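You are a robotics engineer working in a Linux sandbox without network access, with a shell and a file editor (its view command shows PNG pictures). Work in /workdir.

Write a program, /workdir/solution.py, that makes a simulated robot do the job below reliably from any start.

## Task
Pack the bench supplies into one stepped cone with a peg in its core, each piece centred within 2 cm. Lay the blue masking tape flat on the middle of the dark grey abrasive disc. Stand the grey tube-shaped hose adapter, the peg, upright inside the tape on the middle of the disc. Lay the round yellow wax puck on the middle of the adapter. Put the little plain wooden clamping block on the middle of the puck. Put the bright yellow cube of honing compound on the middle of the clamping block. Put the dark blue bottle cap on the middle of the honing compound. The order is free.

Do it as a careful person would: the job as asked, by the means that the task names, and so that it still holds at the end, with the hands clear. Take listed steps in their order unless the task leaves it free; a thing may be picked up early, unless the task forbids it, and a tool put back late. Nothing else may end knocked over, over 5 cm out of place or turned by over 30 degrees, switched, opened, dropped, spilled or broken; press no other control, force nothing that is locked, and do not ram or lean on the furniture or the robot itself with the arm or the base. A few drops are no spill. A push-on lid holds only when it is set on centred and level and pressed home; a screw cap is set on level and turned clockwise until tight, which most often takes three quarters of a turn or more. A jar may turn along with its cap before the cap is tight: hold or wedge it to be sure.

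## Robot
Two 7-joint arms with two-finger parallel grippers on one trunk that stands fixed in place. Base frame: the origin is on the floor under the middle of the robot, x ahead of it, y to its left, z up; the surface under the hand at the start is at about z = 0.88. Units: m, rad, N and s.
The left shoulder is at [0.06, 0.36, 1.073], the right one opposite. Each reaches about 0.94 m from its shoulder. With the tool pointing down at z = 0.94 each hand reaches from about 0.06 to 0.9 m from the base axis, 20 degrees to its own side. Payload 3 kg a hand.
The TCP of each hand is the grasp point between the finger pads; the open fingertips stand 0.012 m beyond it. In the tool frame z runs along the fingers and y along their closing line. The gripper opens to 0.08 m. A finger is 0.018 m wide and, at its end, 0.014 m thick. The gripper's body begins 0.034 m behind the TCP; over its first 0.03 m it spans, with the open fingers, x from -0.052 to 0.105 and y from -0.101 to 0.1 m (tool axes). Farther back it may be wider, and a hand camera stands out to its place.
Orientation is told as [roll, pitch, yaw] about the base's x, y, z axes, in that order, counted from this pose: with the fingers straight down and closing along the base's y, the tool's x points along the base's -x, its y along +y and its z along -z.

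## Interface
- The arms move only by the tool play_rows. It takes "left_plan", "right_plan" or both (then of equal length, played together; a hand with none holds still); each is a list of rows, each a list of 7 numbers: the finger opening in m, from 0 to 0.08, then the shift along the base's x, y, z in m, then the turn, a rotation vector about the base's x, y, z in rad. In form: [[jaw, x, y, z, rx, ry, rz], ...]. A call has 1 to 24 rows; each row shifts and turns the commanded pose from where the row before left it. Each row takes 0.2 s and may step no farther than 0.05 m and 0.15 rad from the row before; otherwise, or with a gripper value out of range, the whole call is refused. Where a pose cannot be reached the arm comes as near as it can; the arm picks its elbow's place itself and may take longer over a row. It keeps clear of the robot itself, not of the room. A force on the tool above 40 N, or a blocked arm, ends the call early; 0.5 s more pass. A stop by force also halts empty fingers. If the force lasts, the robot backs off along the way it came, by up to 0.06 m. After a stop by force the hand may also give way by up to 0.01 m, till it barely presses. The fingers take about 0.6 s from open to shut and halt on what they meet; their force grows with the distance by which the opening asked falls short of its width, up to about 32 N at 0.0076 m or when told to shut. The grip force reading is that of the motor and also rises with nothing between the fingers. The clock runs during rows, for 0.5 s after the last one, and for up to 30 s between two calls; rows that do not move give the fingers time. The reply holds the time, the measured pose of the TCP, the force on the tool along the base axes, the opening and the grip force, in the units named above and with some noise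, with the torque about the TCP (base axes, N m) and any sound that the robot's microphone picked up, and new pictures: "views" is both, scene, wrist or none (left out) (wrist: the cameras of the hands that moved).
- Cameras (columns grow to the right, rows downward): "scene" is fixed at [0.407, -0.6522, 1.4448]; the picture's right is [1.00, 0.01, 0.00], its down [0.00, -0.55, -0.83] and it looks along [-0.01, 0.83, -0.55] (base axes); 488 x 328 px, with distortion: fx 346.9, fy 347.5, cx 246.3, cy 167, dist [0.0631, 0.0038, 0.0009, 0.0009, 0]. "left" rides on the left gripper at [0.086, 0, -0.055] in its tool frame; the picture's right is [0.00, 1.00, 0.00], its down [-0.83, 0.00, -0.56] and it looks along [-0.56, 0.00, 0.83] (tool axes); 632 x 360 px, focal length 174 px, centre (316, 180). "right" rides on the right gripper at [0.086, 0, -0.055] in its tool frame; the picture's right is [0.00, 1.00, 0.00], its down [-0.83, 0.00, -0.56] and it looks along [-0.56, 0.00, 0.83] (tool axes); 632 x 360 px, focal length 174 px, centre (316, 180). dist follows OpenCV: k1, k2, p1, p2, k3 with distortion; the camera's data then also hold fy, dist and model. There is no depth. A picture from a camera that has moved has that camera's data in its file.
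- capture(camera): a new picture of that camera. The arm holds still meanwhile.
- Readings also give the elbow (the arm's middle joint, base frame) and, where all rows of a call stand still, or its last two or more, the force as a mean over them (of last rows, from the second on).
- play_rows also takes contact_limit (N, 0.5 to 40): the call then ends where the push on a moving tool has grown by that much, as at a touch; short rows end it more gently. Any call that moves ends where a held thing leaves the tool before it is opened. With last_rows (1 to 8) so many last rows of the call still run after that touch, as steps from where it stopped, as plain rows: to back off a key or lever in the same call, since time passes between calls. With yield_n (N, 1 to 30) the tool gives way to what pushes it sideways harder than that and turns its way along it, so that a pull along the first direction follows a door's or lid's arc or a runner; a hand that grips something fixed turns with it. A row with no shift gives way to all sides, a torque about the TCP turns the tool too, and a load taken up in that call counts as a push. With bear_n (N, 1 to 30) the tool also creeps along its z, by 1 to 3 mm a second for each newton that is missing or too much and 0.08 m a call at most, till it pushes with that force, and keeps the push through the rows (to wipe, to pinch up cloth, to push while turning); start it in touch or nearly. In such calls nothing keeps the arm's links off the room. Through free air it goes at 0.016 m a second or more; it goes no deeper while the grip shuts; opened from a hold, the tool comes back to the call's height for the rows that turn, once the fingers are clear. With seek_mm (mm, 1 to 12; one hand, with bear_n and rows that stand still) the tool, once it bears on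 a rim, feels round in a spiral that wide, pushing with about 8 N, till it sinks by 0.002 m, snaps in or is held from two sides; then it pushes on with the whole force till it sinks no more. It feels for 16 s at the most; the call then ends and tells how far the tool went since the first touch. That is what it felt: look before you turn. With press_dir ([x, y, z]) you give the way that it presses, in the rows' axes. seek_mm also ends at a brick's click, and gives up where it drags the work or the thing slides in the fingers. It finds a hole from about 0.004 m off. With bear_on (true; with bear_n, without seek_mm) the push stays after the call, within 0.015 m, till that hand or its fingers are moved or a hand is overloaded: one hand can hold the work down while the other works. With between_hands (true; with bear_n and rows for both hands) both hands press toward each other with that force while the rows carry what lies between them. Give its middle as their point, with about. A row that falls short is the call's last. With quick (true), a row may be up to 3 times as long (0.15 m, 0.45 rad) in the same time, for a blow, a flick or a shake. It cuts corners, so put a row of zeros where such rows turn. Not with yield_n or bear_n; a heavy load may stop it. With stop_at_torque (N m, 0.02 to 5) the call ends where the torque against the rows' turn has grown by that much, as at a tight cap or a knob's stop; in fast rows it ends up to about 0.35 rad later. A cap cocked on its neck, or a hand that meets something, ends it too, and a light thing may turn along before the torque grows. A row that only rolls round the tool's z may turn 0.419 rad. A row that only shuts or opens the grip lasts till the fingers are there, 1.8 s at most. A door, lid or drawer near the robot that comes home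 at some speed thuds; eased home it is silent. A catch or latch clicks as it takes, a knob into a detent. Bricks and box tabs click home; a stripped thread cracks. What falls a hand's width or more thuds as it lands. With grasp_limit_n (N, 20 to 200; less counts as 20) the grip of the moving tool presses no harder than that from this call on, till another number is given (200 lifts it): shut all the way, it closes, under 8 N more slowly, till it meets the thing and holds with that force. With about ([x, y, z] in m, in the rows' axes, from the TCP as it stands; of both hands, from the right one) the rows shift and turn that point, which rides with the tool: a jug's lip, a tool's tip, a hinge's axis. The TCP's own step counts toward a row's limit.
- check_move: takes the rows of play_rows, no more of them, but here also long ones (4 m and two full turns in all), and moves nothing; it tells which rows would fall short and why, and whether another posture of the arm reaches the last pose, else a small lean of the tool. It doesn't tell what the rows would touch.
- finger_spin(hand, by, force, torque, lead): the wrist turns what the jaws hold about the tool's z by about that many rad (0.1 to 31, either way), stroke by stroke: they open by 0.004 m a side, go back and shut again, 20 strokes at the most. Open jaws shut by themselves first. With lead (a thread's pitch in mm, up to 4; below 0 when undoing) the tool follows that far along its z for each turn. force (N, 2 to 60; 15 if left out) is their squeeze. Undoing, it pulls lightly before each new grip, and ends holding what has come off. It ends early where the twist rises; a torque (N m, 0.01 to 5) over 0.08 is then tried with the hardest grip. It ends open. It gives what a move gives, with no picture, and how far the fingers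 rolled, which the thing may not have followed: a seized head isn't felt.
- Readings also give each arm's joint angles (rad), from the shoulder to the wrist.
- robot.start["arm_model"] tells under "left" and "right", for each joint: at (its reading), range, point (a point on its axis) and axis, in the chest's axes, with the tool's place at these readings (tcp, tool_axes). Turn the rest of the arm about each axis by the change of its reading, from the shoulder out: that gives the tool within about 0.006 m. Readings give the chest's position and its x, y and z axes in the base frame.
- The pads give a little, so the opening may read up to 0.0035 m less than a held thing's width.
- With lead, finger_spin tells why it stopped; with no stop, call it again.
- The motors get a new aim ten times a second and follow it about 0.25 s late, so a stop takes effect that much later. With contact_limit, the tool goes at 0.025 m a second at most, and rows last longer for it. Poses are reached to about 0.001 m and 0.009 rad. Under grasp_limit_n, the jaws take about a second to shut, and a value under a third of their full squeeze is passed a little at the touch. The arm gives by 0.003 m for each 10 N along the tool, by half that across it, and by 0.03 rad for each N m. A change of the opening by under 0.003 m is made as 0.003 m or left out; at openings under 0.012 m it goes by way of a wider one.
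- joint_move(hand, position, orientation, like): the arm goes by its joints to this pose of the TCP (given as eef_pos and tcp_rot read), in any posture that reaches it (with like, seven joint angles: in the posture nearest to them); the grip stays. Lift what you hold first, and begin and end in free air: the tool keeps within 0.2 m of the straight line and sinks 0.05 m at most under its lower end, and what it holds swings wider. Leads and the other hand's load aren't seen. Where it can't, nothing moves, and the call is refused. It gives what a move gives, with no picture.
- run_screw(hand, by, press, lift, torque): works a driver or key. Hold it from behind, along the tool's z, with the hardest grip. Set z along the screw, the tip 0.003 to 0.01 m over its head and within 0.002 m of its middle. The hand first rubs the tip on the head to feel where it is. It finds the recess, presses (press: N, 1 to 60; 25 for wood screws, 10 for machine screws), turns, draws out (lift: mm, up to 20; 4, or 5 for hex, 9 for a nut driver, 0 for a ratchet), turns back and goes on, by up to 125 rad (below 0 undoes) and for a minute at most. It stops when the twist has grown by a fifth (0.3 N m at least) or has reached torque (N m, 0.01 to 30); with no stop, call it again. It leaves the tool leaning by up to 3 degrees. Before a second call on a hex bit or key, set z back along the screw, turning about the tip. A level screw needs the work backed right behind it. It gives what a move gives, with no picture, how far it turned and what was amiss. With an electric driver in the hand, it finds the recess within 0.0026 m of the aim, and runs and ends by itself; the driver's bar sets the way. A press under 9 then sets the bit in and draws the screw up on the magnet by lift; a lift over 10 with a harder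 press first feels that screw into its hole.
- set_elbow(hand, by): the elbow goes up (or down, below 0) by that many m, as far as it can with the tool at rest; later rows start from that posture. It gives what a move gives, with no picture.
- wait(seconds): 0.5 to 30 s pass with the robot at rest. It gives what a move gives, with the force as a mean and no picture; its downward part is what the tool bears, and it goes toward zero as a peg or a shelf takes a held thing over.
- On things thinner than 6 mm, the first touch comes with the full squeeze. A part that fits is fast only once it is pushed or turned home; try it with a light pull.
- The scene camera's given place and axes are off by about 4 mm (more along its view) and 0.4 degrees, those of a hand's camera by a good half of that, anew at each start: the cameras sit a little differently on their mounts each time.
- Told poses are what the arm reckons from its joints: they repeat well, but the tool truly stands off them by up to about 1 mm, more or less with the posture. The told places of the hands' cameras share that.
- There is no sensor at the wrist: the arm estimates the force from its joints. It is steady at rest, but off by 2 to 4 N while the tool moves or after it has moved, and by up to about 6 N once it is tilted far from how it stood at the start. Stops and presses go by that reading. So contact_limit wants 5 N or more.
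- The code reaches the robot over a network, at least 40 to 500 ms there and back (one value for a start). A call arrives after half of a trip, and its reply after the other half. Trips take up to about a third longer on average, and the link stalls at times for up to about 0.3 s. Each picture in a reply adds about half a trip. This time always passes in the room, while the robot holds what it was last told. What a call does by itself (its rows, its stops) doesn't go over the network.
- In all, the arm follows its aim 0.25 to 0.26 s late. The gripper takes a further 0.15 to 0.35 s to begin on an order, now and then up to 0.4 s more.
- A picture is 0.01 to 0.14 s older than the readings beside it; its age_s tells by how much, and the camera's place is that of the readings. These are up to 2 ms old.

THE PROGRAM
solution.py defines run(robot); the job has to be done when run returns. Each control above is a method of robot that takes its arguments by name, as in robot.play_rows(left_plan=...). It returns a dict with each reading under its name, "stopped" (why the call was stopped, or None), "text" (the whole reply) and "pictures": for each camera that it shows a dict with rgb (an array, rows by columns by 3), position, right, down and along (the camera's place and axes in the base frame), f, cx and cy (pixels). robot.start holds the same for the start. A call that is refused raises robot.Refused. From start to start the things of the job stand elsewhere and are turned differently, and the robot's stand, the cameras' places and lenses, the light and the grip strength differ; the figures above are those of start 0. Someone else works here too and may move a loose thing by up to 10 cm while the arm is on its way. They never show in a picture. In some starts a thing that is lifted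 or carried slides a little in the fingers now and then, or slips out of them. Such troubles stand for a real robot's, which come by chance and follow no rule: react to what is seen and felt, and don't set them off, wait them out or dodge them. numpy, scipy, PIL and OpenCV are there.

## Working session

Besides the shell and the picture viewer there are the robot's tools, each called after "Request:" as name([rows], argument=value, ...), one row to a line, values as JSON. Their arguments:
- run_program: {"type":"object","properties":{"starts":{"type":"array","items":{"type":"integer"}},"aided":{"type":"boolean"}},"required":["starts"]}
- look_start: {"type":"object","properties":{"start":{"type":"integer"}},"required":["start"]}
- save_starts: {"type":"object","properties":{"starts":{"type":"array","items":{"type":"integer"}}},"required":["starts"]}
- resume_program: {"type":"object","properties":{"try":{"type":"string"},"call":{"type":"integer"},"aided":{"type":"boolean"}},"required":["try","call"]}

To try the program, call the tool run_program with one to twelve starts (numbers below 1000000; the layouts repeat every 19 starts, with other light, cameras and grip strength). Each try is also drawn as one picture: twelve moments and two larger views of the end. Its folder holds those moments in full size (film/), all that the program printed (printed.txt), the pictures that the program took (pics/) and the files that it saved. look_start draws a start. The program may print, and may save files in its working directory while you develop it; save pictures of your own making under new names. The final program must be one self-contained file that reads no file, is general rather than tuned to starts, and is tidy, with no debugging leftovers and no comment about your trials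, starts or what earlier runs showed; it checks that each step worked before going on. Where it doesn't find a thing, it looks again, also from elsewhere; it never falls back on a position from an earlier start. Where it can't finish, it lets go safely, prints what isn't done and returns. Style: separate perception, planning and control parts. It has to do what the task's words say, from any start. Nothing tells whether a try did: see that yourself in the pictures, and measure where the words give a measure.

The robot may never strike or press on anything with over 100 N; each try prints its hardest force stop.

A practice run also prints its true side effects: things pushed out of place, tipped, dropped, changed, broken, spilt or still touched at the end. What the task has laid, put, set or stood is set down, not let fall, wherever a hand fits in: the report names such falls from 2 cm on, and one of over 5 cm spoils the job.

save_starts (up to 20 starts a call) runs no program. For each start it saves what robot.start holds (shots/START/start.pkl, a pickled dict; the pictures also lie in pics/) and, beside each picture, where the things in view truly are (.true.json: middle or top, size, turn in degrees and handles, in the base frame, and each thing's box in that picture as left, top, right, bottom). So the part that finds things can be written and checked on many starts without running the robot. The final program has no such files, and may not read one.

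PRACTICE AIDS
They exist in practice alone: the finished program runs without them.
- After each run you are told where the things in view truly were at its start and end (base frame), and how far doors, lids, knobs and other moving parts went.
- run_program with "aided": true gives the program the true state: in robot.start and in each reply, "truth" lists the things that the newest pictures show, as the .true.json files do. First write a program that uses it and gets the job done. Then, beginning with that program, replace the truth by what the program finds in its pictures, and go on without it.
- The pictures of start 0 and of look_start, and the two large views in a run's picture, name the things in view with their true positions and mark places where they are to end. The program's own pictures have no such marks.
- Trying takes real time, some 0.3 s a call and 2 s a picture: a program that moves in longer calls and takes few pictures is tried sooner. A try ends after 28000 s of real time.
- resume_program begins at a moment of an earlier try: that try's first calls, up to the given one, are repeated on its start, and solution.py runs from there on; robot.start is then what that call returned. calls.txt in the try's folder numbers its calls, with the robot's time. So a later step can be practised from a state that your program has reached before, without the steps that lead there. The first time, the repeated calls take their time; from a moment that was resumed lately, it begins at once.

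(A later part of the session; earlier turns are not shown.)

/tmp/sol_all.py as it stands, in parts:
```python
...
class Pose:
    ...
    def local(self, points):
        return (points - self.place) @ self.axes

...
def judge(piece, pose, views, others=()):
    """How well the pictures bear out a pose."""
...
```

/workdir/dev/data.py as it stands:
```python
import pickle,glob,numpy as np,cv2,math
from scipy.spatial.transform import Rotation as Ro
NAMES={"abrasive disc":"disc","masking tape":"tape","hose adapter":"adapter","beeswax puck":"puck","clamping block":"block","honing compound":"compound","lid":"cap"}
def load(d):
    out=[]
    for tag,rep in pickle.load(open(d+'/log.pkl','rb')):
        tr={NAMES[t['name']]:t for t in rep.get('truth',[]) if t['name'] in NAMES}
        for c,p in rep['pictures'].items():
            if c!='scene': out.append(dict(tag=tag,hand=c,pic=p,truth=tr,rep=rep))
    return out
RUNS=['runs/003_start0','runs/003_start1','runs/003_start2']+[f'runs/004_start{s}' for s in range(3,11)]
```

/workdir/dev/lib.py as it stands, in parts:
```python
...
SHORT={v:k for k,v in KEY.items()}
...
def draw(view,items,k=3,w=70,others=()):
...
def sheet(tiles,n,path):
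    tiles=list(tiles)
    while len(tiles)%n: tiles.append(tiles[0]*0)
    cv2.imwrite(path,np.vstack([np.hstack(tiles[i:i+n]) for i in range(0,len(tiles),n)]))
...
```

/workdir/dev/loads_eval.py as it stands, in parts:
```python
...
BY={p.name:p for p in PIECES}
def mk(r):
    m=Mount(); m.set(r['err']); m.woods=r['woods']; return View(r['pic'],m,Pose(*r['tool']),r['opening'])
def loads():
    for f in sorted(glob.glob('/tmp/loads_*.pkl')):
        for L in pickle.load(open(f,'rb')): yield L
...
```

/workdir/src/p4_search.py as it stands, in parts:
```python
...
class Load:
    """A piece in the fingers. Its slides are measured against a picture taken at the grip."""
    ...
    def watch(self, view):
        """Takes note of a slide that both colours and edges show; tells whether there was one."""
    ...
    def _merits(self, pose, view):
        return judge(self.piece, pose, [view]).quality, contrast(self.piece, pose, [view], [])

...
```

```bash
cd /workdir && cat src/p5_plan.py
```

```text
# =============================================================================
# Planning
# =============================================================================

def bearing(hand, place):
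    return math.atan2(place[1] - SHOULDERS[hand][1], place[0] - SHOULDERS[hand][0])


def twist(hand, tool):
    """The tool's yaw against the arm's direction, counted the way the wrist can turn."""
    x = upright(-tool.axes[:, 2]) @ tool.axes[:, 0]
    return (math.atan2(-x[1], -x[0]) - bearing(hand, tool.place) + 2.35) % (2 * math.pi) - 2.35


def wrist_place(hand, tool):
    along = tool.axes[:, 2]
    flange = tool.place - 0.207 * along
    out = flange - SHOULDERS[hand]
    return flange - 0.088 * unit(out - (out @ along) * along)


def strain(hand, tool):
    """How awkward a pose is for an arm; infinite where it is out of reach."""
    span = np.linalg.norm(wrist_place(hand, tool) - SHOULDERS[hand])
    turned, lean = twist(hand, tool), angle_between(tool.axes[:, 2], -UP)
    if not (0.215 < span < 0.712 and -1.9 < turned < 3.4 and lean < 1.1):
        return math.inf
    return (2 * abs(span - 0.45) + 2 * ramp(span, 0.25, 0.215) + 2 * ramp(span, 0.68, 0.712)
            + 0.3 * abs(turned) + ramp(turned, -1.5, -1.9) + ramp(turned, 2.0, 3.4) + 3 * lean)


def body_points(hand, tool):
    """Points on the hand's body and under the wrist and forearm, in the base frame."""
    wrist = wrist_place(hand, tool)
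    back = unit((SHOULDERS[hand] - wrist) * (1, 1, 0))
    forearm = patch((-0.04, 0.16), (-0.08, 0.08), -0.065, 0.04) @ [back, np.cross(UP, back), UP]
    return np.vstack([tool.apply(BODY_POINTS), wrist + forearm])


class Relief:
    """Tells how far points keep from the things of a height chart."""

    MARGINS = np.array([0.0, 0.005, 0.01, 0.015, 0.02, 0.03])

    def __init__(self, heights):
        self.layers = np.dstack([Chart.widened(heights, margin) for margin in self.MARGINS])
        self.sideways = np.r_[-1.0, self.MARGINS[:-1]]

    def gap(self, points):
        return np.maximum(points[:, 2:] - self.layers[Chart.cells(points)], self.sideways).min()


class Surroundings:
    """All that is in the way, but for the pieces that are left out."""

    def __init__(self, scene, *leave_out):
        pieces = scene.piece_heights(leave_out)
        self.inland, self.heights = scene.inland, np.maximum(pieces, scene.clutter)
        self.pieces, self.clutter = Relief(pieces), Relief(scene.clutter)
        self.hazard = np.maximum(ramp(scene.inland, 0.1, 0.02),
                                 Chart.widened(scene.clutter, 0.03) > 0)

    def tightness(self, hand, tool, opening):
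        """A cost for how near the hand comes to things; infinite where it would hit them."""
        fingers, body = tool.apply(finger_points(opening)), body_points(hand, tool)
        finger_gap, body_gap = self.pieces.gap(fingers), self.pieces.gap(body)
        finger_room, body_room = self.clutter.gap(fingers), self.clutter.gap(body)
        over_bench = body[:, 2].min() - BENCH_Z
        if min(finger_gap, body_gap - 0.004, over_bench - 0.004, body_room + 0.012,
               finger_room + 0.012) < 0:
            return math.inf
        return (3 * ramp(min(finger_gap, finger_room), 0.015, 0.0) + 2 * (finger_gap < 0.001)
                + 5 * ramp(body_gap, 0.02, 0.004) + ramp(over_bench, 0.015, 0.004)
                + 2 * ramp(body_room, 0.015, 0.0) + 8 * ramp(body_room, 0.0, -0.012)
                + 12 * ramp(finger_room, 0.001, -0.012))

    def free_spots(self, piece, near, stack):
        """Some bare places of the bench, well away from the stack and the edge."""
        room = ndimage.distance_transform_edt(self.heights == 0) * Chart.CELL
        free = ((room > piece.radius + 0.035) & (self.inland > piece.radius + 0.04)
                & (np.linalg.norm(Chart.XY - stack[:2], axis=2) > 0.19) & (Chart.XY[..., 0] < 0.75))
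        spots = []
        for xy in sorted(Chart.XY[free], key=lambda xy: apart(xy, near)):
            if len(spots) < 5 and all(apart(xy, spot) > 0.1 for spot in spots):
                spots.append(np.r_[xy, BENCH_Z])
        return spots


@dataclass
class Move:
    """One way to take a piece and to set it down."""
    piece: Piece
    hand: str
    width: float
    in_tool: Pose       # the piece in the tool's frame
    goal: Pose          # the piece where it is set down
    cost: float
    floor: float = BENCH_Z + 0.012      # the lowest level at which it is carried

    @property
    def opening(self):
        return min(self.width + 0.018, FULL_OPENING)

    def tool_at(self, pose):
        return pose @ self.in_tool.inverse()

    def rest(self, place):
        """The piece's pose after it is let go at a place."""
        return self.piece.resting(self.piece.settled(self.goal.axes), place,
                                  self.piece.foot(self.goal))

    def drawn_back(self, tool):
        """The tool's pose with the fingertips clear of the piece."""
        behind = -self.in_tool.apply(self.piece.corners)[:, 2].min()
        return tool.shifted(-tool.axes[:, 2] * (behind + FINGER_TIP + 0.018))

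    def overhead(self, tool):
        """The tool's pose for the first look at the piece."""
        return self.drawn_back(tool).shifted(UP * 0.07)


def pinch_lines(piece, pose):
    """The pinches whose closing line lies about level, each with its middle and that line."""
    frames = [pose]
    if piece.round:
        axis = pose.axes[:, 2]
        level = unit(np.cross(axis, UP)) if abs(axis[2]) < 0.999 else pose.axes[:, 1]
        axes = np.c_[np.cross(level, axis), level, axis]
        frames = [Pose(axes @ turn(UP * step * math.pi / 12), pose.place) for step in range(24)]
    for frame in frames:
        for pinch in piece.pinches:
            line = frame.axes @ pinch.line
            if abs(line[2]) < 0.6:
                for sign in (1,) if piece.round else (1, -1):
                    yield pinch, frame.apply(np.array(pinch.middle)), sign * line


def rightings(piece, pose, ups):
    """Turns that make one of the directions point up, with their costs.

    A wide turn may stop a little short, from where the piece settles by itself.
    """
    for up in ups:
        cost = 0.0 if up in piece.ups else 10.0
        full = turn_between(np.eye(3), upright(pose.axes @ up))
        yield turn(full), cost
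        if np.linalg.norm(full) > 1.0:
            yield turn(full - 0.25 * unit(full)), cost + 8.0


def grips(piece, pose, turns):
    """Tool poses that hold a piece, with fingertips that stay over its foot at both ends."""
    for pinch, middle, line in pinch_lines(piece, pose):
        down = unit(line * line[2] - UP)
        for lean in np.radians([0, -15, 15, -30, 30, -42, 42, -54, 54]):
            along = turn(line * lean) @ down
            axes = np.c_[np.cross(line, along), line, along]
            corners = pose.apply(piece.corners) - middle
            tips = finger_points(pinch.width) @ axes.T
            for righting, cost in turns:
                ups = (UP, righting[2])
                if max(along @ up for up in ups) > -0.45:
                    continue
                back = max(0.0, 0.004 - PALM_DEPTH - (corners @ along).min(),
                           *(((corners @ up).min() + 0.0015 - (tips @ up).min()) / -(along @ up)
                             for up in ups))
                cost += pinch.cost + 60 * back + 3 * abs(line[2])
                for lift in (back, back + 0.008):
                    if lift < 0.0145:
                        yield (Pose(axes, middle - lift * along), pinch.width, righting,
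                               cost + 550 * (lift - back))


def plan_moves(piece, pose, ups, spots, surroundings):
    """The ways to set a piece on one of the spots with one of the directions up, the best first."""
    picks = []
    for tool, width, righting, cost in grips(piece, pose, list(rightings(piece, pose, ups))):
        for hand in HANDS:
            move = Move(piece, hand, width, tool.inverse() @ pose, pose, cost + strain(hand, tool))
            if move.cost < math.inf and strain(hand, move.drawn_back(tool)) < math.inf:
                move.cost += surroundings.tightness(hand, tool, move.opening)
                lean = angle_between(righting @ tool.axes[:, 2], -UP)
                picks.append((move.cost + 3 * lean, move, righting))
    moves = []
    for cost, move, righting in sorted(picks, key=lambda pick: pick[0]):
        if cost == math.inf or len(moves) > 150 * len(spots):
            break
        ready = move.drawn_back(move.tool_at(pose))
        passing = surroundings.tightness(move.hand, ready, move.opening)
        for spot in spots:
            for yaw in np.arange(-5, 7) * math.pi / 6:
                goal = piece.resting(turn(UP * yaw) @ righting @ pose.axes, spot, spot[2])
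                tool = move.tool_at(goal)
                cost = (move.cost + passing + strain(move.hand, tool) + 0.2 * abs(yaw)
                        + 3 * apart(spot, pose.place))
                if cost < math.inf:
                    cost += surroundings.tightness(move.hand, tool, move.opening)
                if cost < math.inf:
                    moves.append(replace(move, goal=goal, cost=cost))
    return sorted(moves, key=lambda move: move.cost)


def leading_on(moves, goal, surroundings):
    """Those moves after which the piece can be set on its goal the right way up."""
    verdicts = []
    for move in moves:
        piece, rest = move.piece, move.rest(move.goal.place)
        known = [works for pose, works in verdicts if pose.is_near(rest, 0.01, 0.1)]
        if not known and len(verdicts) < 12:
            known = [bool(plan_moves(piece, rest, piece.ups, [goal], surroundings))]
            verdicts.append((rest, known[0]))
        if known and known[0]:
            yield move


def plan_first_halves(piece, pose, goal, surroundings):
    """The ways to set a piece down so that a second grip can stack it, the best first.

    One with flat sides may lie on the stack meanwhile, where the hand has room to lean.
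    """
    places = [surroundings.free_spots(piece, pose.place, goal)] + ([] if piece.round else [[goal]])
    ways = [leading_on(plan_moves(piece, pose, [up], spots, surroundings), goal, surroundings)
            for up in piece.rest_ups for spots in places]
    return heapq.merge(*ways, key=lambda move: move.cost)


def times_met(hand, grip, earlier):
    """How many of some earlier hands' grips are much the same as this one."""
    return sum(hand == other and grip.is_near(tool, 0.006, 0.2) for other, tool in earlier)


def sweep(hand, start, end, via, spacing):
    """Tool poses from one pose to another by way of a point, turning as the wrist can."""
    yaws = [bearing(hand, tool.place) + twist(hand, tool) for tool in (start, end)]
    leans = [turn_between(tool_axes(yaw), tool.axes) for yaw, tool in zip(yaws, (start, end))]
    corners = np.array([start.place, via, end.place])
    marks = np.cumsum([0.0, apart(start.place, via) + 1e-6, apart(via, end.place) + 1e-6])
    angle = abs(yaws[1] - yaws[0]) + np.linalg.norm(leans[1] - leans[0])
    count = math.ceil(max(marks[-1] / spacing, angle / 0.13))
    return [Pose(turn(leans[0] + share * (leans[1] - leans[0]))
                 @ tool_axes(yaws[0] + share * (yaws[1] - yaws[0])),
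                 np.array([np.interp(share * marks[-1], marks, corners[:, k]) for k in range(3)]))
            for share in np.linspace(0, 1, count + 1)]


def detours(start, end):
    """Points between two places that a path may go by, the straight way first."""
    aside = np.cross(UP, unit((end - start) * (1, 1, 0)))
    yield (start + end) / 2
    if apart(start, end) > 0.06:
        for offset in (0.04, -0.04, 0.08, -0.08, 0.13, -0.13, 0.2, -0.2):
            for share in (0.5, 0.25, 0.75):
                yield start + share * (end - start) + offset * aside


def lifted_path(hand, tools, points, ceiling, keep_low):
    """The tool poses at heights where the hand and the points in its frame clear a chart."""
    heights = []
    for tool in tools:
        cloud = np.vstack([body_points(hand, tool), tool.apply(points)])
        lift = (ceiling[Chart.cells(cloud)] - cloud[:, 2]).max()
        heights.append(tool.place[2] + (lift if keep_low else max(lift, 0.0)))
    heights = ndimage.grey_closing(ndimage.maximum_filter1d(heights, 3), 7, mode="nearest")
    path = [tool.shifted(UP * (z - tool.place[2])) for tool, z in zip(tools, heights)]
    return path if all(strain(hand, tool) < math.inf for tool in path[1:]) else None


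def plan_travel(hand, start, end, opening, surroundings):
    """A path of the empty hand, well above all things, that ends over or at a pose."""
    floor = BENCH_Z + (0.11 if apart(start.place, end.place) > 0.03 else 0.02)
    ceiling = np.maximum(Chart.widened(surroundings.heights, 0.02) + 0.03, floor)
    for via in detours(start.place, end.place):
        tools = sweep(hand, start, end, via, 0.035)
        if path := lifted_path(hand, tools, finger_points(opening), ceiling, False):
            return path
    return None


def plan_carry(move, start, end, surroundings):
    """A path of the loaded hand that ends over a pose.

    It keeps low and over bare bench, where a piece that slips does least harm.
    """
    piece, hand = move.piece, move.hand
    spokes = np.vstack([piece.corners * (share, share, 1) for share in (1.0, 0.6, 0.2)])
    points = np.vstack([finger_points(move.width), move.in_tool.apply(spokes)])
    ceiling = np.maximum(Chart.widened(surroundings.heights, 0.015) + 0.02, move.floor)
    best, least = None, math.inf
    for via in detours(start.place, end.place):
        if path := lifted_path(hand, sweep(hand, start, end, via, 0.02), points, ceiling, True):
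            poses = [tool @ move.in_tool for tool in path]
            cost = sum(apart(a.place, b.place) * (1 + 25 * (piece.foot(b) - BENCH_Z))
                       * (1 + 2 * surroundings.hazard[Chart.cells(b.place)])
                       for a, b in zip(poses, poses[1:]))
            if cost < least:
                best, least = path, cost
    return best


def first_leg(path):
    """The part of a carrying path up to its climb, after which the load is looked at."""
    heights = np.array([tool.place[2] for tool in path])
    climb = np.flatnonzero(heights < heights.min() + 0.01)[-1]
    if 2 < climb and (climb < len(path) - 1 or climb > 14):
        return path[:min(climb, 12) + 1]
    return path


def survey_poses(hand, attempt):
    """Poses from which a hand sees its half of the bench; other ones at each attempt."""
    side = math.copysign(1, SHOULDERS[hand][1])
    ahead, out = ((0.0, 0.0), (-0.05, 0.06), (-0.03, -0.07), (-0.02, 0.16))[attempt]
    return [Pose(tool_axes(side * yaw, pitch), np.array([x + ahead, side * (y + out), z]))
            for x, y, z, yaw, pitch in (
                (0.42, 0.47, 1.17, 0.0, 0.25), (0.64, 0.45, 1.14, 0.0, 0.45),
                (0.72, 0.28, 1.12, -1.5, 0.0), (0.50, 0.25, 1.12, -1.5, 0.0),
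                (0.42, 0.10, 1.17, 0.0, 0.25), (0.62, 0.10, 1.14, 0.0, 0.45),
                (0.72, 0.15, 1.12, 1.3, 0.0), (0.50, 0.20, 1.12, 1.3, 0.0))]


def poses_around(hand, place, height):
    """Those poses within reach from which the hand's camera sees a place from all sides."""
    poses = []
    for turned in (-1.55, -0.15, 1.3, 2.7):
        axes = tool_axes(bearing(hand, place) + turned)
        poses.append(Pose(axes, np.r_[place[:2], height] + 0.04 * axes[:, 0]))
    return [tool for tool in poses if strain(hand, tool) < math.inf]


def rest_pose(hand):
    return Pose(tool_axes(), np.array([0.32, math.copysign(0.57, SHOULDERS[hand][1]), 1.1]))


def stack_spot(piece, poses):
    """Where a piece's underside belongs: on the last piece's middle, drawn toward the disc's."""
    support, last = SUPPORT[piece], poses[PIECES[PIECES.index(piece) - 1]].place[:2]
    pull = np.clip((poses[DISC].place[:2] - last) / 2, -0.0015, 0.0015)
    return np.r_[last + pull, support.top(poses[support])]


def sits_right(piece, poses, strictly):
    """Whether a piece stands level on the middle of its support: as it should, or as will do."""
    support = SUPPORT[piece]
    if not all(needed in poses for needed in (piece, support, DISC)):
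        return False
    tolerance, ups = (0.005, piece.ups) if strictly else (0.015, piece.ups + piece.spare_ups)
    pose = poses[piece]
    return (apart(pose.place, poses[support].place) <= tolerance
            and apart(pose.place, poses[DISC].place) <= 0.017
            and abs(piece.foot(pose) - support.top(poses[support])) < 0.005
            and any(angle_between(pose.axes @ up, UP) < 0.1 for up in ups))


def in_the_way(piece, poses):
    """The topmost piece that has to go before this one can be stacked, or None."""
    at_goal = piece.resting(np.eye(3), stack_spot(piece, poses), stack_spot(piece, poses)[2])
    later = [other for other in PIECES[PIECES.index(piece) + 1:] if other in poses]
    blocking = []
    for other in later:
        covers = footprint(other, poses[other])
        lying_on = (covers[footprint(piece, poses[piece]) > 0] > 0).sum() > 4 and (
            poses[other].place[2] > poses[piece].place[2] + 0.006)
        if lying_on or (covers[footprint(piece, at_goal) > 0] > piece.foot(at_goal)).any():
            blocking.append(other)
    return max(blocking, key=lambda other: other.top(poses[other]), default=None)
```

```bash
cd /workdir && cat src/p6_control.py
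```

```text
# =============================================================================
# Control
# =============================================================================

class Setback(Exception):
    """A step did not work; the job goes on from what is seen next."""


class Arm:
    """One arm with its gripper and its camera."""

    def __init__(self, robot, hand):
        self.robot, self.hand = robot, hand
        self.mount = Mount()
        self.jaw = FULL_OPENING
        self._read(robot.start)

    def _read(self, reply):
        roll, pitch, yaw = reply[f"{self.hand}_tcp_rot"]
        self.tool = Pose(tool_axes(yaw, pitch, roll), np.array(reply[f"{self.hand}_eef_pos"]))
        self.opening = reply[f"{self.hand}_opening"]

    def _rows(self, path, stride, swing):
        rows = []
        for start, end in zip([self.tool] + path, path):
            shift, spin = end.place - start.place, turn_between(start.axes, end.axes)
            count = math.ceil(max(np.linalg.norm(shift) / stride, np.linalg.norm(spin) / swing, 1))
            rows += [[self.jaw] + (np.r_[shift, spin] / count).tolist()] * count
        return rows

    def _play(self, rows, **options):
        """Plays rows; tells whether they ran to their end."""
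        try:
            reply = self.robot.play_rows(**{f"{self.hand}_plan": rows}, **options)
        except self.robot.Refused as refusal:
            raise Setback(f"a move was refused: {refusal}") from refusal
        self._read(reply)
        if "left the tool" in (reply["stopped"] or ""):
            self._read(self.robot.wait(seconds=1.0))    # the fingers are still closing
        return not (reply["stopped"] or any("out of reach" in key for key in reply))

    def follow(self, path, stride=0.04, **options):
        """Moves along tool poses; tells whether it got to the last."""
        rows = self._rows(path, stride, 0.14)
        return (all(self._play(rows[k:k + 24], **options) for k in range(0, len(rows), 24))
                and self.tool.is_near(path[-1], 0.006, 0.05))

    def sink_till_touch(self):
        self.follow([self.tool.shifted(UP * (BENCH_Z - self.tool.place[2]))], stride=0.005,
                    contact_limit=6)

    def can_follow(self, path):
        keys = path[::-math.ceil(len(path) / 24)][::-1]
        try:
            reply = self.robot.check_move(**{f"{self.hand}_plan": self._rows(keys, 4.0, 4.0)})
        except self.robot.Refused:
            return False
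        return "would fall short" not in reply["text"]

    def set_jaw(self, opening):
        self.jaw = float(min(opening, FULL_OPENING))
        self._play([[self.jaw] + [0.0] * 6])

    @property
    def is_holding(self):
        return self.jaw == 0 and self.opening > 0.006

    def look(self):
        picture = self.robot.capture(camera=self.hand)["pictures"][self.hand]
        return View(picture, self.mount, self.tool, self.opening)


class Job:
    """Builds the stack from the bottom up, always going by what the cameras last showed."""

    ROUNDS = 36
    SEARCHES = 3        # how many may be in vain
    STRICT_TRIES = 3    # how often a piece is stacked before less than the best will do

    def __init__(self, robot):
        self.arms = {hand: Arm(robot, hand) for hand in HANDS}
        self.scene = Scene()
        self.laid = set()               # pieces that were set down on the stack and checked there
        self.tries = Counter()
        self.failed_grips = []
        self.vain_searches = 0

    # The job as a whole

    def build(self):
        self.scene.find_all(self.survey(0), [arm.mount for arm in self.arms.values()])
        for _ in range(self.ROUNDS):
            try:
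                if not self.undone():
                    self.review(self.scene.poses[DISC].place)
                    if not self.undone():
                        return
                may_search = self.vain_searches < self.SEARCHES
                if (self.scene.missing() and may_search) or not self.advance(self.undone()[0]):
                    if not may_search:
                        return
                    self.search()
            except Setback as setback:
                print(f"Setback: {setback}.")

    def undone(self):
        """The pieces from the lowest one on that isn't in its place."""
        poses = self.scene.poses
        done = [DISC in poses] + [piece in self.laid and sits_right(piece, poses, strictly=False)
                                  for piece in PIECES[1:]]
        return () if all(done) else PIECES[done.index(False):]

    def advance(self, piece):
        """Does the next thing toward stacking a piece; tells whether there was any."""
        poses = self.scene.poses
        if piece not in poses:
            return False
        if other := in_the_way(piece, poses):
            return self.put_aside(other)
        return (self.stack(piece, piece.ups) or self.prepare(piece)
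                or self.stack(piece, piece.spare_ups) or self.dig_out(piece))

    def stack(self, piece, ups):
        """Takes a piece straight to the stack, if it can be set there with a direction up."""
        poses, surroundings = self.scene.poses, Surroundings(self.scene, piece)
        moves = plan_moves(piece, poses[piece], ups, [stack_spot(piece, poses)], surroundings)
        return self.make_one_of(moves, surroundings, onto_stack=True)

    def prepare(self, piece):
        poses, surroundings = self.scene.poses, Surroundings(self.scene, piece)
        moves = plan_first_halves(piece, poses[piece], stack_spot(piece, poses), surroundings)
        return self.make_one_of(moves, surroundings)

    def put_aside(self, piece):
        poses, surroundings = self.scene.poses, Surroundings(self.scene, piece)
        spots = surroundings.free_spots(piece, poses[piece].place, poses[DISC].place)
        moves = plan_moves(piece, poses[piece], piece.rest_ups, spots, surroundings)
        return self.make_one_of(moves, surroundings)

    def dig_out(self, piece):
        """Takes pieces off the stack till one that lies against it can be put aside."""
        pose, stacked = self.scene.poses[piece], PIECES[1:PIECES.index(piece)]
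        bare = Surroundings(self.scene, piece, *stacked)
        spots = bare.free_spots(piece, pose.place, self.scene.poses[DISC].place)
        if (apart(pose.place, self.scene.poses[DISC].place) < 0.16
                and plan_moves(piece, pose, piece.rest_ups, spots, bare)):
            for above in reversed(stacked):
                if not self.put_aside(above):
                    break
                if self.put_aside(piece):
                    return True
        return False

    def finish(self):
        """Lets go of anything held, clears the hands and tells what is left undone."""
        for arm in self.arms.values():
            try:
                if arm.is_holding:
                    arm.sink_till_touch()
                    arm.set_jaw(arm.opening + 0.02)
                self.rest(arm)
            except Setback as setback:
                print(f"The {arm.hand} hand did not get back: {setback}.")
        if undone := self.undone():
            print(f"Not done: {names(undone)}.")
        else:
            print("The stack is complete.")

    # Looking

    def survey(self, attempt):
        views = []
        for arm in self.arms.values():
            views += self.look_from(arm, survey_poses(arm.hand, attempt))
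        return views

    def look_from(self, arm, tools):
        self.rest(self.other(arm))
        views = []
        for tool in tools:
            try:
                self.travel(arm, tool)
            except Setback as setback:
                print(f"Looking from where the hand is: {setback}.")
            views.append(arm.look())
        return views

    def review(self, place):
        """Looks at a place from all sides and brings the pieces' poses up to date."""
        height = max(1.11, float(self.scene.piece_heights().max()) + 0.07)
        arm = max(self.arms.values(), key=lambda arm: (
            len(poses_around(arm.hand, place, height)), -apart(arm.tool.place, place)))
        return self.scene.update(self.look_from(arm, poses_around(arm.hand, place, height)))

    def search(self):
        """Looks over the whole bench anew, and from nearer by for the pieces still missing."""
        missing = self.scene.missing()
        print(f"Searching for {names(missing) or 'a way to go on'}.")
        views = self.survey(1 + self.vain_searches)
        for piece, place in self.scene.update(views):
            if piece in self.scene.missing():
                self.review(place)
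        self.scene.chart(views)
        self.failed_grips.clear()
        self.vain_searches += len(self.scene.missing()) >= len(missing)

    def give_up_step(self, place, reason):
        """Ends a step after a new look at the place where it went wrong."""
        self.review(place)
        raise Setback(reason)

    # Moving the empty hand

    def other(self, arm):
        return next(other for other in self.arms.values() if other is not arm)

    def rest(self, arm):
        if not arm.tool.is_near(rest_pose(arm.hand), 0.02, 0.2):
            self.travel(arm, rest_pose(arm.hand))

    def travel(self, arm, end):
        """Brings the empty hand to a pose, or as near above it as the things there allow."""
        path = plan_travel(arm.hand, arm.tool, end, arm.jaw, Surroundings(self.scene))
        if not (path and arm.follow(path)):
            raise Setback(f"the {arm.hand} hand did not reach its place")

    def withdraw(self, arm, move):
        """Lets go, with no more opening than is needed, and draws the fingers back, then up."""
        if arm.is_holding:
            arm.set_jaw(arm.opening + 0.01)
        clear = move.drawn_back(arm.tool)
        arm.follow([clear, clear.shifted(UP * 0.03)], stride=0.012)
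        arm.set_jaw(move.opening)

    # Moving a piece

    def make_one_of(self, moves, surroundings, onto_stack=False):
        """Makes the first of the moves that the arm can follow; tells whether there is one."""
        refused, everything = [], Surroundings(self.scene)
        for move in moves:
            arm, grip = self.arms[move.hand], move.tool_at(self.scene.poses[move.piece])
            if (times_met(arm.hand, grip, self.failed_grips)
                    or times_met(arm.hand, grip, refused) > 1):
                continue
            ready, end = move.drawn_back(grip), move.tool_at(move.goal)
            there = plan_travel(arm.hand, arm.tool, move.overhead(grip), move.opening, everything)
            carry = there and plan_carry(move, grip, end, surroundings)
            if carry:
                self.rest(self.other(arm))
                keys = there[::4] + [there[-1], ready, grip] + carry[::4] + [carry[-1], end]
                if arm.can_follow(keys + [move.drawn_back(end)]):
                    self.transfer(move, onto_stack)
                    return True
            refused.append((arm.hand, grip))
            if len(refused) >= 40:
                break
        return False

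    def transfer(self, move, onto_stack):
        """Takes a piece to its goal and checks that it stands there."""
        arm, piece, poses = self.arms[move.hand], move.piece, self.scene.poses
        print(f"Taking the {piece.name} {'to the stack' if onto_stack else 'to another place'}.")
        load = self.take(arm, move)
        try:
            self.deliver(arm, move, load, onto_stack)
        except Setback as setback:
            place = arm.tool.place
            if arm.is_holding:
                self.abandon(arm, move, load)
            else:
                self.withdraw(arm, move)
            self.give_up_step(place, str(setback))
        near = [other for other in PIECES
                if other in poses and apart(poses[other].place, move.goal.place) < 0.15]
        verdict = self.scene.check([arm.look()], near)[piece]
        if verdict is not Verdict.SEEN or (onto_stack and piece in self.scene.strayed):
            self.review(move.goal.place)
        if onto_stack:
            self.tries[piece] += 1
            if sits_right(piece, poses, strictly=self.tries[piece] <= self.STRICT_TRIES):
                self.laid.add(piece)

    def take(self, arm, move):
        """Grips a piece and tells how it sits in the fingers."""
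        piece, poses = move.piece, self.scene.poses
        planned = poses[piece]
        self.failed_grips.append((arm.hand, move.tool_at(planned)))    # till it has worked
        self.travel(arm, move.overhead(move.tool_at(planned)))
        arm.set_jaw(move.opening)
        try:
            self.reach_round(arm, move, planned)
            arm.set_jaw(0.0)
            if abs(arm.opening - move.width) > 0.006:
                raise Setback(f"the fingers did not close on the {piece.name} as they should")
        except Setback as setback:
            self.withdraw(arm, move)
            self.give_up_step(planned.place, str(setback))
        self.failed_grips.pop()
        view = arm.look()
        self.scene.confirm(piece, [view])
        self.laid.discard(piece)
        load = Load(piece, poses.pop(piece), view)
        move.in_tool = load.in_tool
        return load

    def reach_round(self, arm, move, planned):
        """Comes down on a piece, looking at it twice on the way, till the fingers are beside it."""
        ready = move.drawn_back(self.aim_at(arm, move, planned))
        over = ready.shifted(UP * (arm.tool.place[2] - ready.place[2]))
        if not arm.follow([over, ready], stride=0.02):
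            raise Setback(f"the hand did not get to the {move.piece.name}")
        grip = self.aim_at(arm, move, planned)
        if not (arm.follow([move.drawn_back(grip), grip], stride=0.005, contact_limit=8)
                or arm.tool.is_near(grip, 0.002, 0.03)):
            raise Setback(f"the fingers did not get round the {move.piece.name}")

    def aim_at(self, arm, move, planned):
        """The tool's pose for the grip, by a new picture."""
        piece, poses = move.piece, self.scene.poses
        verdict = self.scene.check([arm.look()], [piece])[piece]
        if (verdict in (Verdict.DOUBTFUL, Verdict.GONE)
                or not poses[piece].is_near(planned, 0.008, 0.15)):
            raise Setback(f"the {piece.name} is not where it was")
        return move.tool_at(poses[piece])

    def deliver(self, arm, move, load, onto_stack):
        """Carries the load to its goal, sets it down and lets go."""
        for _ in range(3):
            self.carry(arm, move, load, onto_stack)
            if self.lower(arm, move, load):
                self.scene.poses[move.piece] = move.rest((arm.tool @ load.in_tool).place)
                self.withdraw(arm, move)
                return
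        raise Setback(f"the {move.piece.name} did not touch down where it should")

    def abandon(self, arm, move, load):
        """Carries the load, high over all things, to a free spot and sets it down there."""
        piece, surroundings = move.piece, Surroundings(self.scene)
        spots = surroundings.free_spots(piece, arm.tool.place,
                                        self.scene.poses.get(DISC, move.goal).place)
        goals = [piece.resting(axes, spot, BENCH_Z)
                 for axes in (move.goal.axes, load.origin.axes) for spot in spots]
        goals = [goal for goal in goals if strain(arm.hand, move.tool_at(goal))
                 + surroundings.tightness(arm.hand, move.tool_at(goal), move.opening) < math.inf]
        move.goal = (goals + [load.origin])[0]
        move.floor = max(piece.foot(arm.tool @ load.in_tool) + 0.02, BENCH_Z + 0.05)
        try:
            self.deliver(arm, move, load, onto_stack=False)
        except Setback as setback:
            print(f"Setback: {setback}.")
            if arm.is_holding:
                arm.sink_till_touch()
            self.withdraw(arm, move)

    def watch(self, arm, move, load):
        """Checks that the load is still held, and how; gives the picture."""
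        if not arm.is_holding:
            raise Setback(f"the {move.piece.name} slipped out of the fingers")
        view = arm.look()
        if load.watch(view):
            print(f"The {move.piece.name} has slid in the fingers.")
        move.in_tool = load.in_tool
        return view

    def carry(self, arm, move, load, onto_stack):
        """Brings the load over its goal, leg by leg."""
        for _ in range(12):
            path = plan_carry(move, arm.tool, move.tool_at(move.goal), Surroundings(self.scene))
            if not path:
                raise Setback(f"there is no way on with the {move.piece.name}")
            leg = first_leg(path)
            ran = arm.follow(leg, stride=0.03)
            view = self.watch(arm, move, load)
            if not ran:
                raise Setback(f"the hand was held up with the {move.piece.name}")
            if leg is path:
                if onto_stack:
                    self.aim_at_stack(view, move, load)
                if apart(arm.tool.place, move.tool_at(move.goal).place) < 0.008:
                    return
        raise Setback(f"the {move.piece.name} did not get to its goal")

    def aim_at_stack(self, view, move, load):
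        """Checks the stack under the load and sets the goal by it."""
        piece = move.piece
        held = solids({piece: view.tool @ load.in_tool})
        verdicts = self.scene.check([view], PIECES[:PIECES.index(piece)], held).values()
        if self.undone()[0] is not piece or (Verdict.DOUBTFUL in verdicts
                                             and Verdict.SEEN not in verdicts):
            raise Setback("the stack is not as it was left")
        spot = stack_spot(piece, self.scene.poses)
        move.goal = piece.resting(move.goal.axes, spot, spot[2])

    def lower(self, arm, move, load):
        """Lowers the load till it touches; tells whether it then stands on its goal."""
        end = move.tool_at(move.goal)
        over = end.shifted(UP * (arm.tool.place[2] - end.place[2]))
        arm.follow([over, end.shifted(UP * 0.005)], stride=0.005, contact_limit=6)
        touched = False
        for _ in range(2):
            if arm.is_holding:
                touched = not arm.follow([end.shifted(-UP * 0.012)], stride=0.001, contact_limit=5)
                if arm.is_holding and touched and abs(arm.tool.place[2] - end.place[2]) < 0.003:
                    return True
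        self.watch(arm, move, load)
        resting = arm.tool @ load.in_tool
        return (touched and apart(resting.place, move.goal.place) < 0.008
                and abs(move.piece.foot(resting) - move.piece.foot(move.goal)) < 0.012)


def names(pieces):
    return ", ".join(piece.name for piece in pieces)


def run(robot):
    job = Job(robot)
    try:
        job.build()
    except Exception as error:    # whatever went wrong, the hands still have to let go safely
        print(f"Stopping: {error}.")
    job.finish()
```

```bash
cd /workdir && cat dev/lib.py | head -40 && ls /tmp/loads_*.pkl | wc -l && time python3 dev/loads_eval.py v 2>&1 | tail -60
```

```text
import sys,glob,time
sys.path.insert(0,'/workdir/dev')
from data import *
import types
def build(parts=None):
    src=''.join(open(f).read() for f in sorted(glob.glob('/workdir/src/p[0-9]*.py')))
    return src
sol=types.ModuleType('sol'); sys.modules['sol']=sol
open('/tmp/sol_all.py','w').write(build())
exec(compile(build(),'/tmp/sol_all.py','exec'),sol.__dict__)
globals().update({k:v for k,v in sol.__dict__.items() if not k.startswith('__')})
KEY=dict(zip(['disc','tape','adapter','puck','block','compound','cap'],PIECES))
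SHORT={v:k for k,v in KEY.items()}
def views_of(d):
    mounts={h:Mount() for h in HANDS}; out=[]
    for v in load(d):
        h=v['hand']; r=v['rep']; e=r[h+'_tcp_rot']
        w=View(v['pic'],mounts[h],Pose(tool_axes(e[2],e[1],e[0]),np.array(r[h+'_eef_pos'])),r[h+'_opening'])
        w.tag=v['tag']; w.hand=h; w.truth=v['truth']; out.append(w)
    return mounts,out
def true_pose(t,piece=None):
    p=Pose(turn(UP*math.radians(t['yaw'])),np.array(t['centre'],float))
    if piece is not None and abs(t['foot_top_z'][0]-.88)<.0006: p=p.shifted(UP*(.88-piece.foot(p)))
    return p
def draw(view,items,k=3,w=70,others=()):
    im=cv2.resize(np.clip((view.edge_colours@np.linalg.inv(View.EDGE_MIX))[...,::-1],0,255).astype(np.uint8),None,fx=k,fy=k,interpolation=cv2.INTER_CUBIC)
    for piece,pose in items:
        e=find_edges(piece,pose,view,list(others),.004)
        if e is None: continue
        for a,b,wt in zip(view.project(pose.apply(e.points))[0],e.pixels,e.weights):
            cv2.circle(im,tuple(((a+.5)*k).astype(int)),1,(0,0,255),-1)
            if wt>.3: cv2.circle(im,tuple(((b+.5)*k).astype(int)),1,(0,255,0),-1)
    if w is None: return im
    x,y=((np.clip(view.project(items[0][1].place)[0],0,view.size))*k).astype(int); W=w*k
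    return cv2.copyMakeBorder(im,W,W,W,W,0)[y:y+2*W,x:x+2*W]
def sheet(tiles,n,path):
    tiles=list(tiles)
    while len(tiles)%n: tiles.append(tiles[0]*0)
    cv2.imwrite(path,np.vstack([np.hstack(tiles[i:i+n]) for i in range(0,len(tiles),n)]))
def calibrated(d):
29
start28 194 cap SLID lean41 q0 0.13 old 0.58 new 0.97 true [0 0 1] est [-9  1  6] rot 3
start28 196 cap -    lean50 q0 0.13 old 1.00 new 1.00 true [0 0 0] est [-9  1  6] rot 0
start28 198 cap -    lean59 q0 0.13 old 0.91 new 0.91 true [0 0 0] est [-9  1  6] rot 0
start30 112 tape SLID lean 0 q0 1.00 old 0.09 new 1.00 true [ 0 -1 12] est [ 0  0 12] rot 0
start30 114 tape -    lean 0 q0 1.00 old 0.94 new 0.94 true [ 1  0 12] est [ 0  0 12] rot 0
start30 133 adapter SLID lean36 q0 0.63 old 0.60 new 0.97 true [0 0 1] est [ 0 -2  7] rot 7
start30 135 adapter -    lean23 q0 0.63 old 0.71 new 0.71 true [0 0 0] est [ 0 -2  7] rot 0
start30 137 adapter -    lean24 q0 0.63 old 0.44 new 0.44 true [0 1 0] est [ 0 -2  7] rot 0
start30 139 adapter -    lean41 q0 0.63 old 0.03 new 0.03 true [-2  2 -1] est [ 0 -2  7] rot 0
start30 143 adapter -    lean41 q0 0.63 old 0.11 new 0.11 true [-5  2  0] est [ 0 -2  7] rot 0
start30 145 adapter -    lean41 q0 0.63 old 0.04 new 0.04 true [-5  2  0] est [ 0 -2  7] rot 0
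start30 149 adapter -    lean41 q0 0.63 old 0.13 new 0.13 true [-6  2  0] est [ 0 -2  7] rot 0
start30 151 adapter -    lean41 q0 0.63 old 0.03 new 0.03 true [-5  2  0] est [ 0 -2  7] rot 0
start30 155 adapter -    lean41 q0 0.63 old 0.12 new 0.12 true [-6  2  0] est [ 0 -2  7] rot 0
start30 157 adapter -    lean41 q0 0.63 old 0.01 new 0.01 true [-7  3  1] est [ 0 -2  7] rot 0
start30 161 adapter -    lean41 q0 0.63 old 0.02 new 0.02 true [-7  3  1] est [ 0 -2  7] rot 0
start30 184 adapter SLID lean 0 q0 0.99 old 0.71 new 0.97 true [-2  0 12] est [-2  0 12] rot 1
start30 186 adapter -    lean 1 q0 0.99 old 0.85 new 0.85 true [-3 -1 12] est [-2  0 12] rot 0
start30 205 puck SLID lean25 q0 0.99 old 0.42 new 0.68 true [4 1 4] est [2 0 4] rot 2
start30 207 puck SLID lean47 q0 0.99 old 0.16 new 0.99 true [9 1 8] est [5 1 9] rot 0
start31 88 adapter SLID lean 5 q0 0.62 old 0.60 new 0.96 true [ 0  1 -1] est [1 1 4] rot 8
start31 90 adapter -    lean53 q0 0.62 old 0.80 new 0.80 true [-1 -1  0] est [1 1 4] rot 0
start31 317 adapter SLID lean33 q0 0.86 old 0.74 new 1.00 true [ 0 -1  0] est [0 0 5] rot 5
start31 319 adapter -    lean52 q0 0.86 old 1.00 new 1.00 true [ 1 -1  0] est [0 0 5] rot 0
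start31 323 adapter -    lean52 q0 0.86 old 1.00 new 1.00 true [1 0 0] est [0 0 5] rot 0
start34 226 compound SLID lean 0 q0 0.85 old 0.79 new 1.00 true [ 0 -1  0] est [-2  0  0] rot 9
start41 87 puck SLID lean 0 q0 1.00 old 0.20 new 1.00 true [ 2  0 13] est [ 1  0 13] rot 0
start41 89 puck -    lean 0 q0 1.00 old 0.98 new 0.98 true [ 1 -1 13] est [ 1  0 13] rot 0
start41 91 puck -    lean 0 q0 1.00 old 0.95 new 0.95 true [ 1 -1 13] est [ 1  0 13] rot 0
start41 153 block SLID lean36 q0 0.95 old 0.05 new 0.88 true [-11   0  20] est [-13   0  19] rot24
start41 289 cap SLID lean27 q0 0.07 old 0.44 new 0.89 true [ 0 -1 -1] est [-6  0  3] rot 2
start41 291 cap -    lean40 q0 0.07 old 0.97 new 0.97 true [ 0  0 -1] est [-6  0  3] rot 0
start43 184 block SLID lean48 q0 0.48 old 0.71 new 0.94 true [-1  0  0] est [-4  1  2] rot 1
start43 188 block -    lean48 q0 0.48 old 0.95 new 0.95 true [0 1 0] est [-4  1  2] rot 0
start46 136 block SLID lean50 q0 0.75 old 0.66 new 0.86 true [0 0 0] est [-2  1 -1] rot10
start46 477 compound -    lean61 q0 0.96 old 0.71 new 0.71 true [-3 -3  1] est [0 0 0] rot 0
start46 999 tape SLID lean 0 q0 1.00 old 0.17 new 1.00 true [ 1 -1  8] est [0 0 7] rot 1
start46 1001 tape -    lean 1 q0 1.00 old 1.00 new 1.00 true [ 1 -1  8] est [0 0 7] rot 0
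471 err>2,3,4,6mm [np.int64(34), np.int64(25), np.int64(22), np.int64(16)]
real	1m46.982s
user	1m45.118s
sys	0m1.096s
```

```bash
cd /workdir && cat > dev/loads_abs.py <<'EOF'
import sys; sys.path.insert(0,'/workdir/dev')
from loads_eval import *
E=[];E0=[]
for L in loads():
    p=BY[L['piece']]; V=[mk(r) for r in L['views']]; ld=Load(p,Pose(*L['pose']),V[0])
    has=bool(L['views'][0]['truth'])
    b0=ld.in_tool.place.copy(); q0=judge(p,V[0].tool@ld.seen,[V[0]]).quality
    for r,v in zip(L['views'][1:],V[1:]):
        old=ld.in_tool; qo,so=ld._merits(v.tool@ld.seen,v)
        slid=ld.watch(v); qn,sn=ld._merits(v.tool@ld.seen,v)
        if has and r['truth']:
            t=v.tool.local(np.array(r['truth']['centre'])); e=ld.in_tool.place-t; E.append(np.linalg.norm(e)); E0.append(np.linalg.norm(b0-t))
            if slid or np.linalg.norm(e)>.004:
                print(L['run'],r['call'],SHORT[p],'SLID' if slid else '-   ','q0 %.2f old %.2f/%.2f new %.2f/%.2f'%(q0,qo,so,qn,sn),'err before',np.round((old.place-t)*1e3).astype(int),'after',np.round(e*1e3).astype(int))
        elif not has and (slid or qn<.5):
            print('U',L['run'],r['call'],SHORT[p],'SLID' if slid else '-   ','q0 %.2f old %.2f/%.2f new %.2f/%.2f'%(q0,qo,so,qn,sn),'est',np.round((ld.in_tool.place-b0)*1e3).astype(int))
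E=np.array(E);E0=np.array(E0); print(len(E),[(int((E>x).sum()),int((E0>x).sum())) for x in (.002,.003,.004,.006,.01)])
EOF
time python3 dev/loads_abs.py 2>&1 | tail -120
```

```text
012_start28 194 cap SLID q0 0.13 old 0.58/0.68 new 0.97/0.94 err before [ 1 -1 -1] after [-8  1  5]
012_start28 196 cap -    q0 0.13 old 1.00/0.94 new 1.00/0.94 err before [-8  0  5] after [-8  0  5]
012_start28 198 cap -    q0 0.13 old 0.91/0.94 new 0.91/0.94 err before [-8  1  5] after [-8  1  5]
012_start30 112 tape SLID q0 1.00 old 0.09/0.21 new 1.00/0.98 err before [  0   1 -11] after [0 0 1]
012_start30 133 adapter SLID q0 0.63 old 0.60/0.64 new 0.97/0.93 err before [ 2  2 -7] after [2 0 0]
012_start30 139 adapter -    q0 0.63 old 0.03/0.29 new 0.03/0.29 err before [ 4 -2  1] after [ 4 -2  1]
012_start30 143 adapter -    q0 0.63 old 0.11/0.26 new 0.11/0.26 err before [ 7 -2  1] after [ 7 -2  1]
012_start30 145 adapter -    q0 0.63 old 0.04/0.40 new 0.04/0.40 err before [ 7 -2  0] after [ 7 -2  0]
012_start30 149 adapter -    q0 0.63 old 0.13/0.34 new 0.13/0.34 err before [ 7 -2  0] after [ 7 -2  0]
012_start30 151 adapter -    q0 0.63 old 0.03/0.46 new 0.03/0.46 err before [ 7 -2  0] after [ 7 -2  0]
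012_start30 155 adapter -    q0 0.63 old 0.12/0.38 new 0.12/0.38 err before [ 8 -2  0] after [ 8 -2  0]
012_start30 157 adapter -    q0 0.63 old 0.01/0.45 new 0.01/0.45 err before [ 9 -2 -1] after [ 9 -2 -1]
012_start30 161 adapter -    q0 0.63 old 0.02/0.44 new 0.02/0.44 err before [ 9 -3 -1] after [ 9 -3 -1]
012_start30 184 adapter SLID q0 0.99 old 0.71/0.74 new 0.97/0.88 err before [  3   0 -12] after [1 0 0]
012_start30 205 puck SLID q0 0.99 old 0.42/0.24 new 0.68/0.82 err before [-4 -1 -5] after [-2 -1 -1]
012_start30 207 puck SLID q0 0.99 old 0.16/0.21 new 0.99/0.70 err before [-6 -1 -5] after [-3  0  0]
012_start31 88 adapter SLID q0 0.62 old 0.60/0.60 new 0.96/0.92 err before [ 0 -1 -5] after [ 2  0 -1]
012_start31 313 adapter -    q0 0.86 old 0.84/0.70 new 0.84/0.70 err before [ 1 -1 -7] after [ 1 -1 -7]
012_start31 315 adapter -    q0 0.86 old 0.81/0.63 new 0.81/0.63 err before [ 2  0 -6] after [ 2  0 -6]
012_start31 317 adapter SLID q0 0.86 old 0.74/0.54 new 1.00/0.72 err before [ 2  0 -7] after [ 2  0 -2]
U 013_start114 102 block SLID q0 0.98 old 0.65/0.76 new 0.92/0.87 est [ 1 -1 -1]
U 013_start116 45 tape SLID q0 1.00 old 0.08/0.22 new 1.00/0.98 est [ 0  0 13]
U 013_start116 127 block SLID q0 0.97 old 0.23/0.25 new 1.00/0.97 est [-2  0 13]
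U 013_start116 129 block SLID q0 0.97 old 0.22/0.22 new 1.00/0.91 est [-2  0 23]
U 013_start118 127 compound SLID q0 1.00 old 0.41/0.41 new 1.00/0.99 est [2 0 2]
U 013_start118 135 compound SLID q0 1.00 old 0.48/0.46 new 1.00/0.97 est [ 3 -1  4]
014_start34 226 compound SLID q0 0.85 old 0.79/0.73 new 1.00/0.87 err before [1 1 0] after [0 1 0]
U 015_start120 127 compound SLID q0 1.00 old 0.07/0.18 new 1.00/0.99 est [ 0  0 20]
U 015_start120 133 compound SLID q0 1.00 old 0.65/0.64 new 0.99/0.90 est [ 0  0 22]
U 015_start122 167 compound SLID q0 0.99 old 0.11/0.25 new 0.98/0.97 est [14  1 12]
U 015_start124 65 adapter SLID q0 0.99 old 0.41/0.44 new 0.95/0.89 est [ 1  0 11]
U 015_start124 67 adapter SLID q0 0.99 old 0.29/0.33 new 0.97/0.73 est [ 3 -1 23]
017_start41 87 puck SLID q0 1.00 old 0.20/0.25 new 1.00/0.96 err before [ -2  -1 -13] after [-1  0  0]
017_start41 153 block SLID q0 0.95 old 0.05/0.14 new 0.88/0.72 err before [ 11   0 -19] after [-2 -1  0]
017_start41 289 cap SLID q0 0.07 old 0.44/0.76 new 0.89/0.94 err before [1 0 0] after [-5  0  3]
017_start41 291 cap -    q0 0.07 old 0.97/0.97 new 0.97/0.97 err before [-5 -1  4] after [-5 -1  4]
017_start43 184 block SLID q0 0.48 old 0.71/0.80 new 0.94/0.93 err before [ 3 -1 -2] after [-1  0  0]
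017_start46 136 block SLID q0 0.75 old 0.66/0.69 new 0.86/0.83 err before [ 3 -3 -2] after [ 1 -2 -3]
017_start46 396 cap -    q0 0.01 old 0.50/0.95 new 0.50/0.95 err before [ 4  1 -2] after [ 4  1 -2]
017_start46 477 compound -    q0 0.96 old 0.71/0.54 new 0.71/0.54 err before [3 4 0] after [3 4 0]
017_start46 999 tape SLID q0 1.00 old 0.17/0.33 new 1.00/0.99 err before [ 2  2 -8] after [1 2 0]
471 [(116, 122), (33, 48), (17, 34), (14, 29), (0, 13)]
real	1m54.081s
user	1m51.662s
sys	0m1.118s
```

```bash
cd /workdir && cat > /tmp/v.py <<'EOF'
import sys; sys.path.insert(0,'/workdir/dev')
from loads_eval import *
tiles=[]
for L in loads():
    calls=[r['call'] for r in L['views']]
    if (L['run']=='012_start28' and 194 in calls) or (L['run']=='017_start41' and 289 in calls):
        p=BY[L['piece']]; V=[mk(r) for r in L['views']]; ld=Load(p,Pose(*L['pose']),V[0]); first=ld.seen
        print(L['run'],calls, np.round(first.place*1e3), np.round(first.axes[:,2],2))
        for r,v in list(zip(L['views'],V))[:3]:
            if r is not L['views'][0]: ld.watch(v)
            tiles.append(draw(v,[(p,v.tool@first)],k=4,w=45)); tiles.append(draw(v,[(p,v.tool@ld.seen)],k=4,w=45))
            print(r['call'],np.round(ld.seen.place*1e3),np.round(ld.seen.axes[:,2],2), np.round(v.tool.local(np.array(r['truth']['centre']))*1e3) if r['truth'] else None, r['truth'] and {k:r['truth'][k] for k in r['truth'] if k not in('centre','box')})
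sheet(tiles,6,'dev/z.png')
EOF
python3 /tmp/v.py
```

```text
012_start28 [188, 190, 192, 194, 196, 198] [-0. -1.  8.] [-0.26 -0.   -0.97]
188 [-0. -1.  8.] [-0.26 -0.   -0.97] [-1. -0.  9.] {'name': 'lid', 'size': [0.03, 0.03, 0.016], 'yaw': -2.0, 'tilt': 180, 'foot_top_z': [0.88, 0.896]}
190 [-0. -1.  8.] [-0.26 -0.   -0.97] [-1. -0.  9.] {'name': 'lid', 'size': [0.03, 0.03, 0.016], 'yaw': -38.0, 'tilt': 179, 'foot_top_z': [0.919, 0.936]}
192 [-0. -1.  8.] [-0.26 -0.   -0.97] [-2.  0.  8.] {'name': 'lid', 'size': [0.03, 0.03, 0.016], 'yaw': -108.0, 'tilt': 164, 'foot_top_z': [0.938, 0.963]}
017_start41 [285, 287, 289, 291] [-0. -1. 14.] [ 0.81 -0.01  0.59]
285 [-0. -1. 14.] [ 0.81 -0.01  0.59] [-1.  0. 14.] {'name': 'lid', 'size': [0.03, 0.03, 0.016], 'yaw': -60.0, 'tilt': 0, 'foot_top_z': [1.053, 1.069]}
287 [-0. -1. 14.] [ 0.81 -0.01  0.59] [-2. -0. 14.] {'name': 'lid', 'size': [0.03, 0.03, 0.016], 'yaw': -23.0, 'tilt': 61, 'foot_top_z': [0.915, 0.955]}
289 [-6. -1. 17.] [ 0.83 -0.    0.56] [-1. -1. 13.] {'name': 'lid', 'size': [0.03, 0.03, 0.016], 'yaw': -10.0, 'tilt': 80, 'foot_top_z': [0.919, 0.956]}
```

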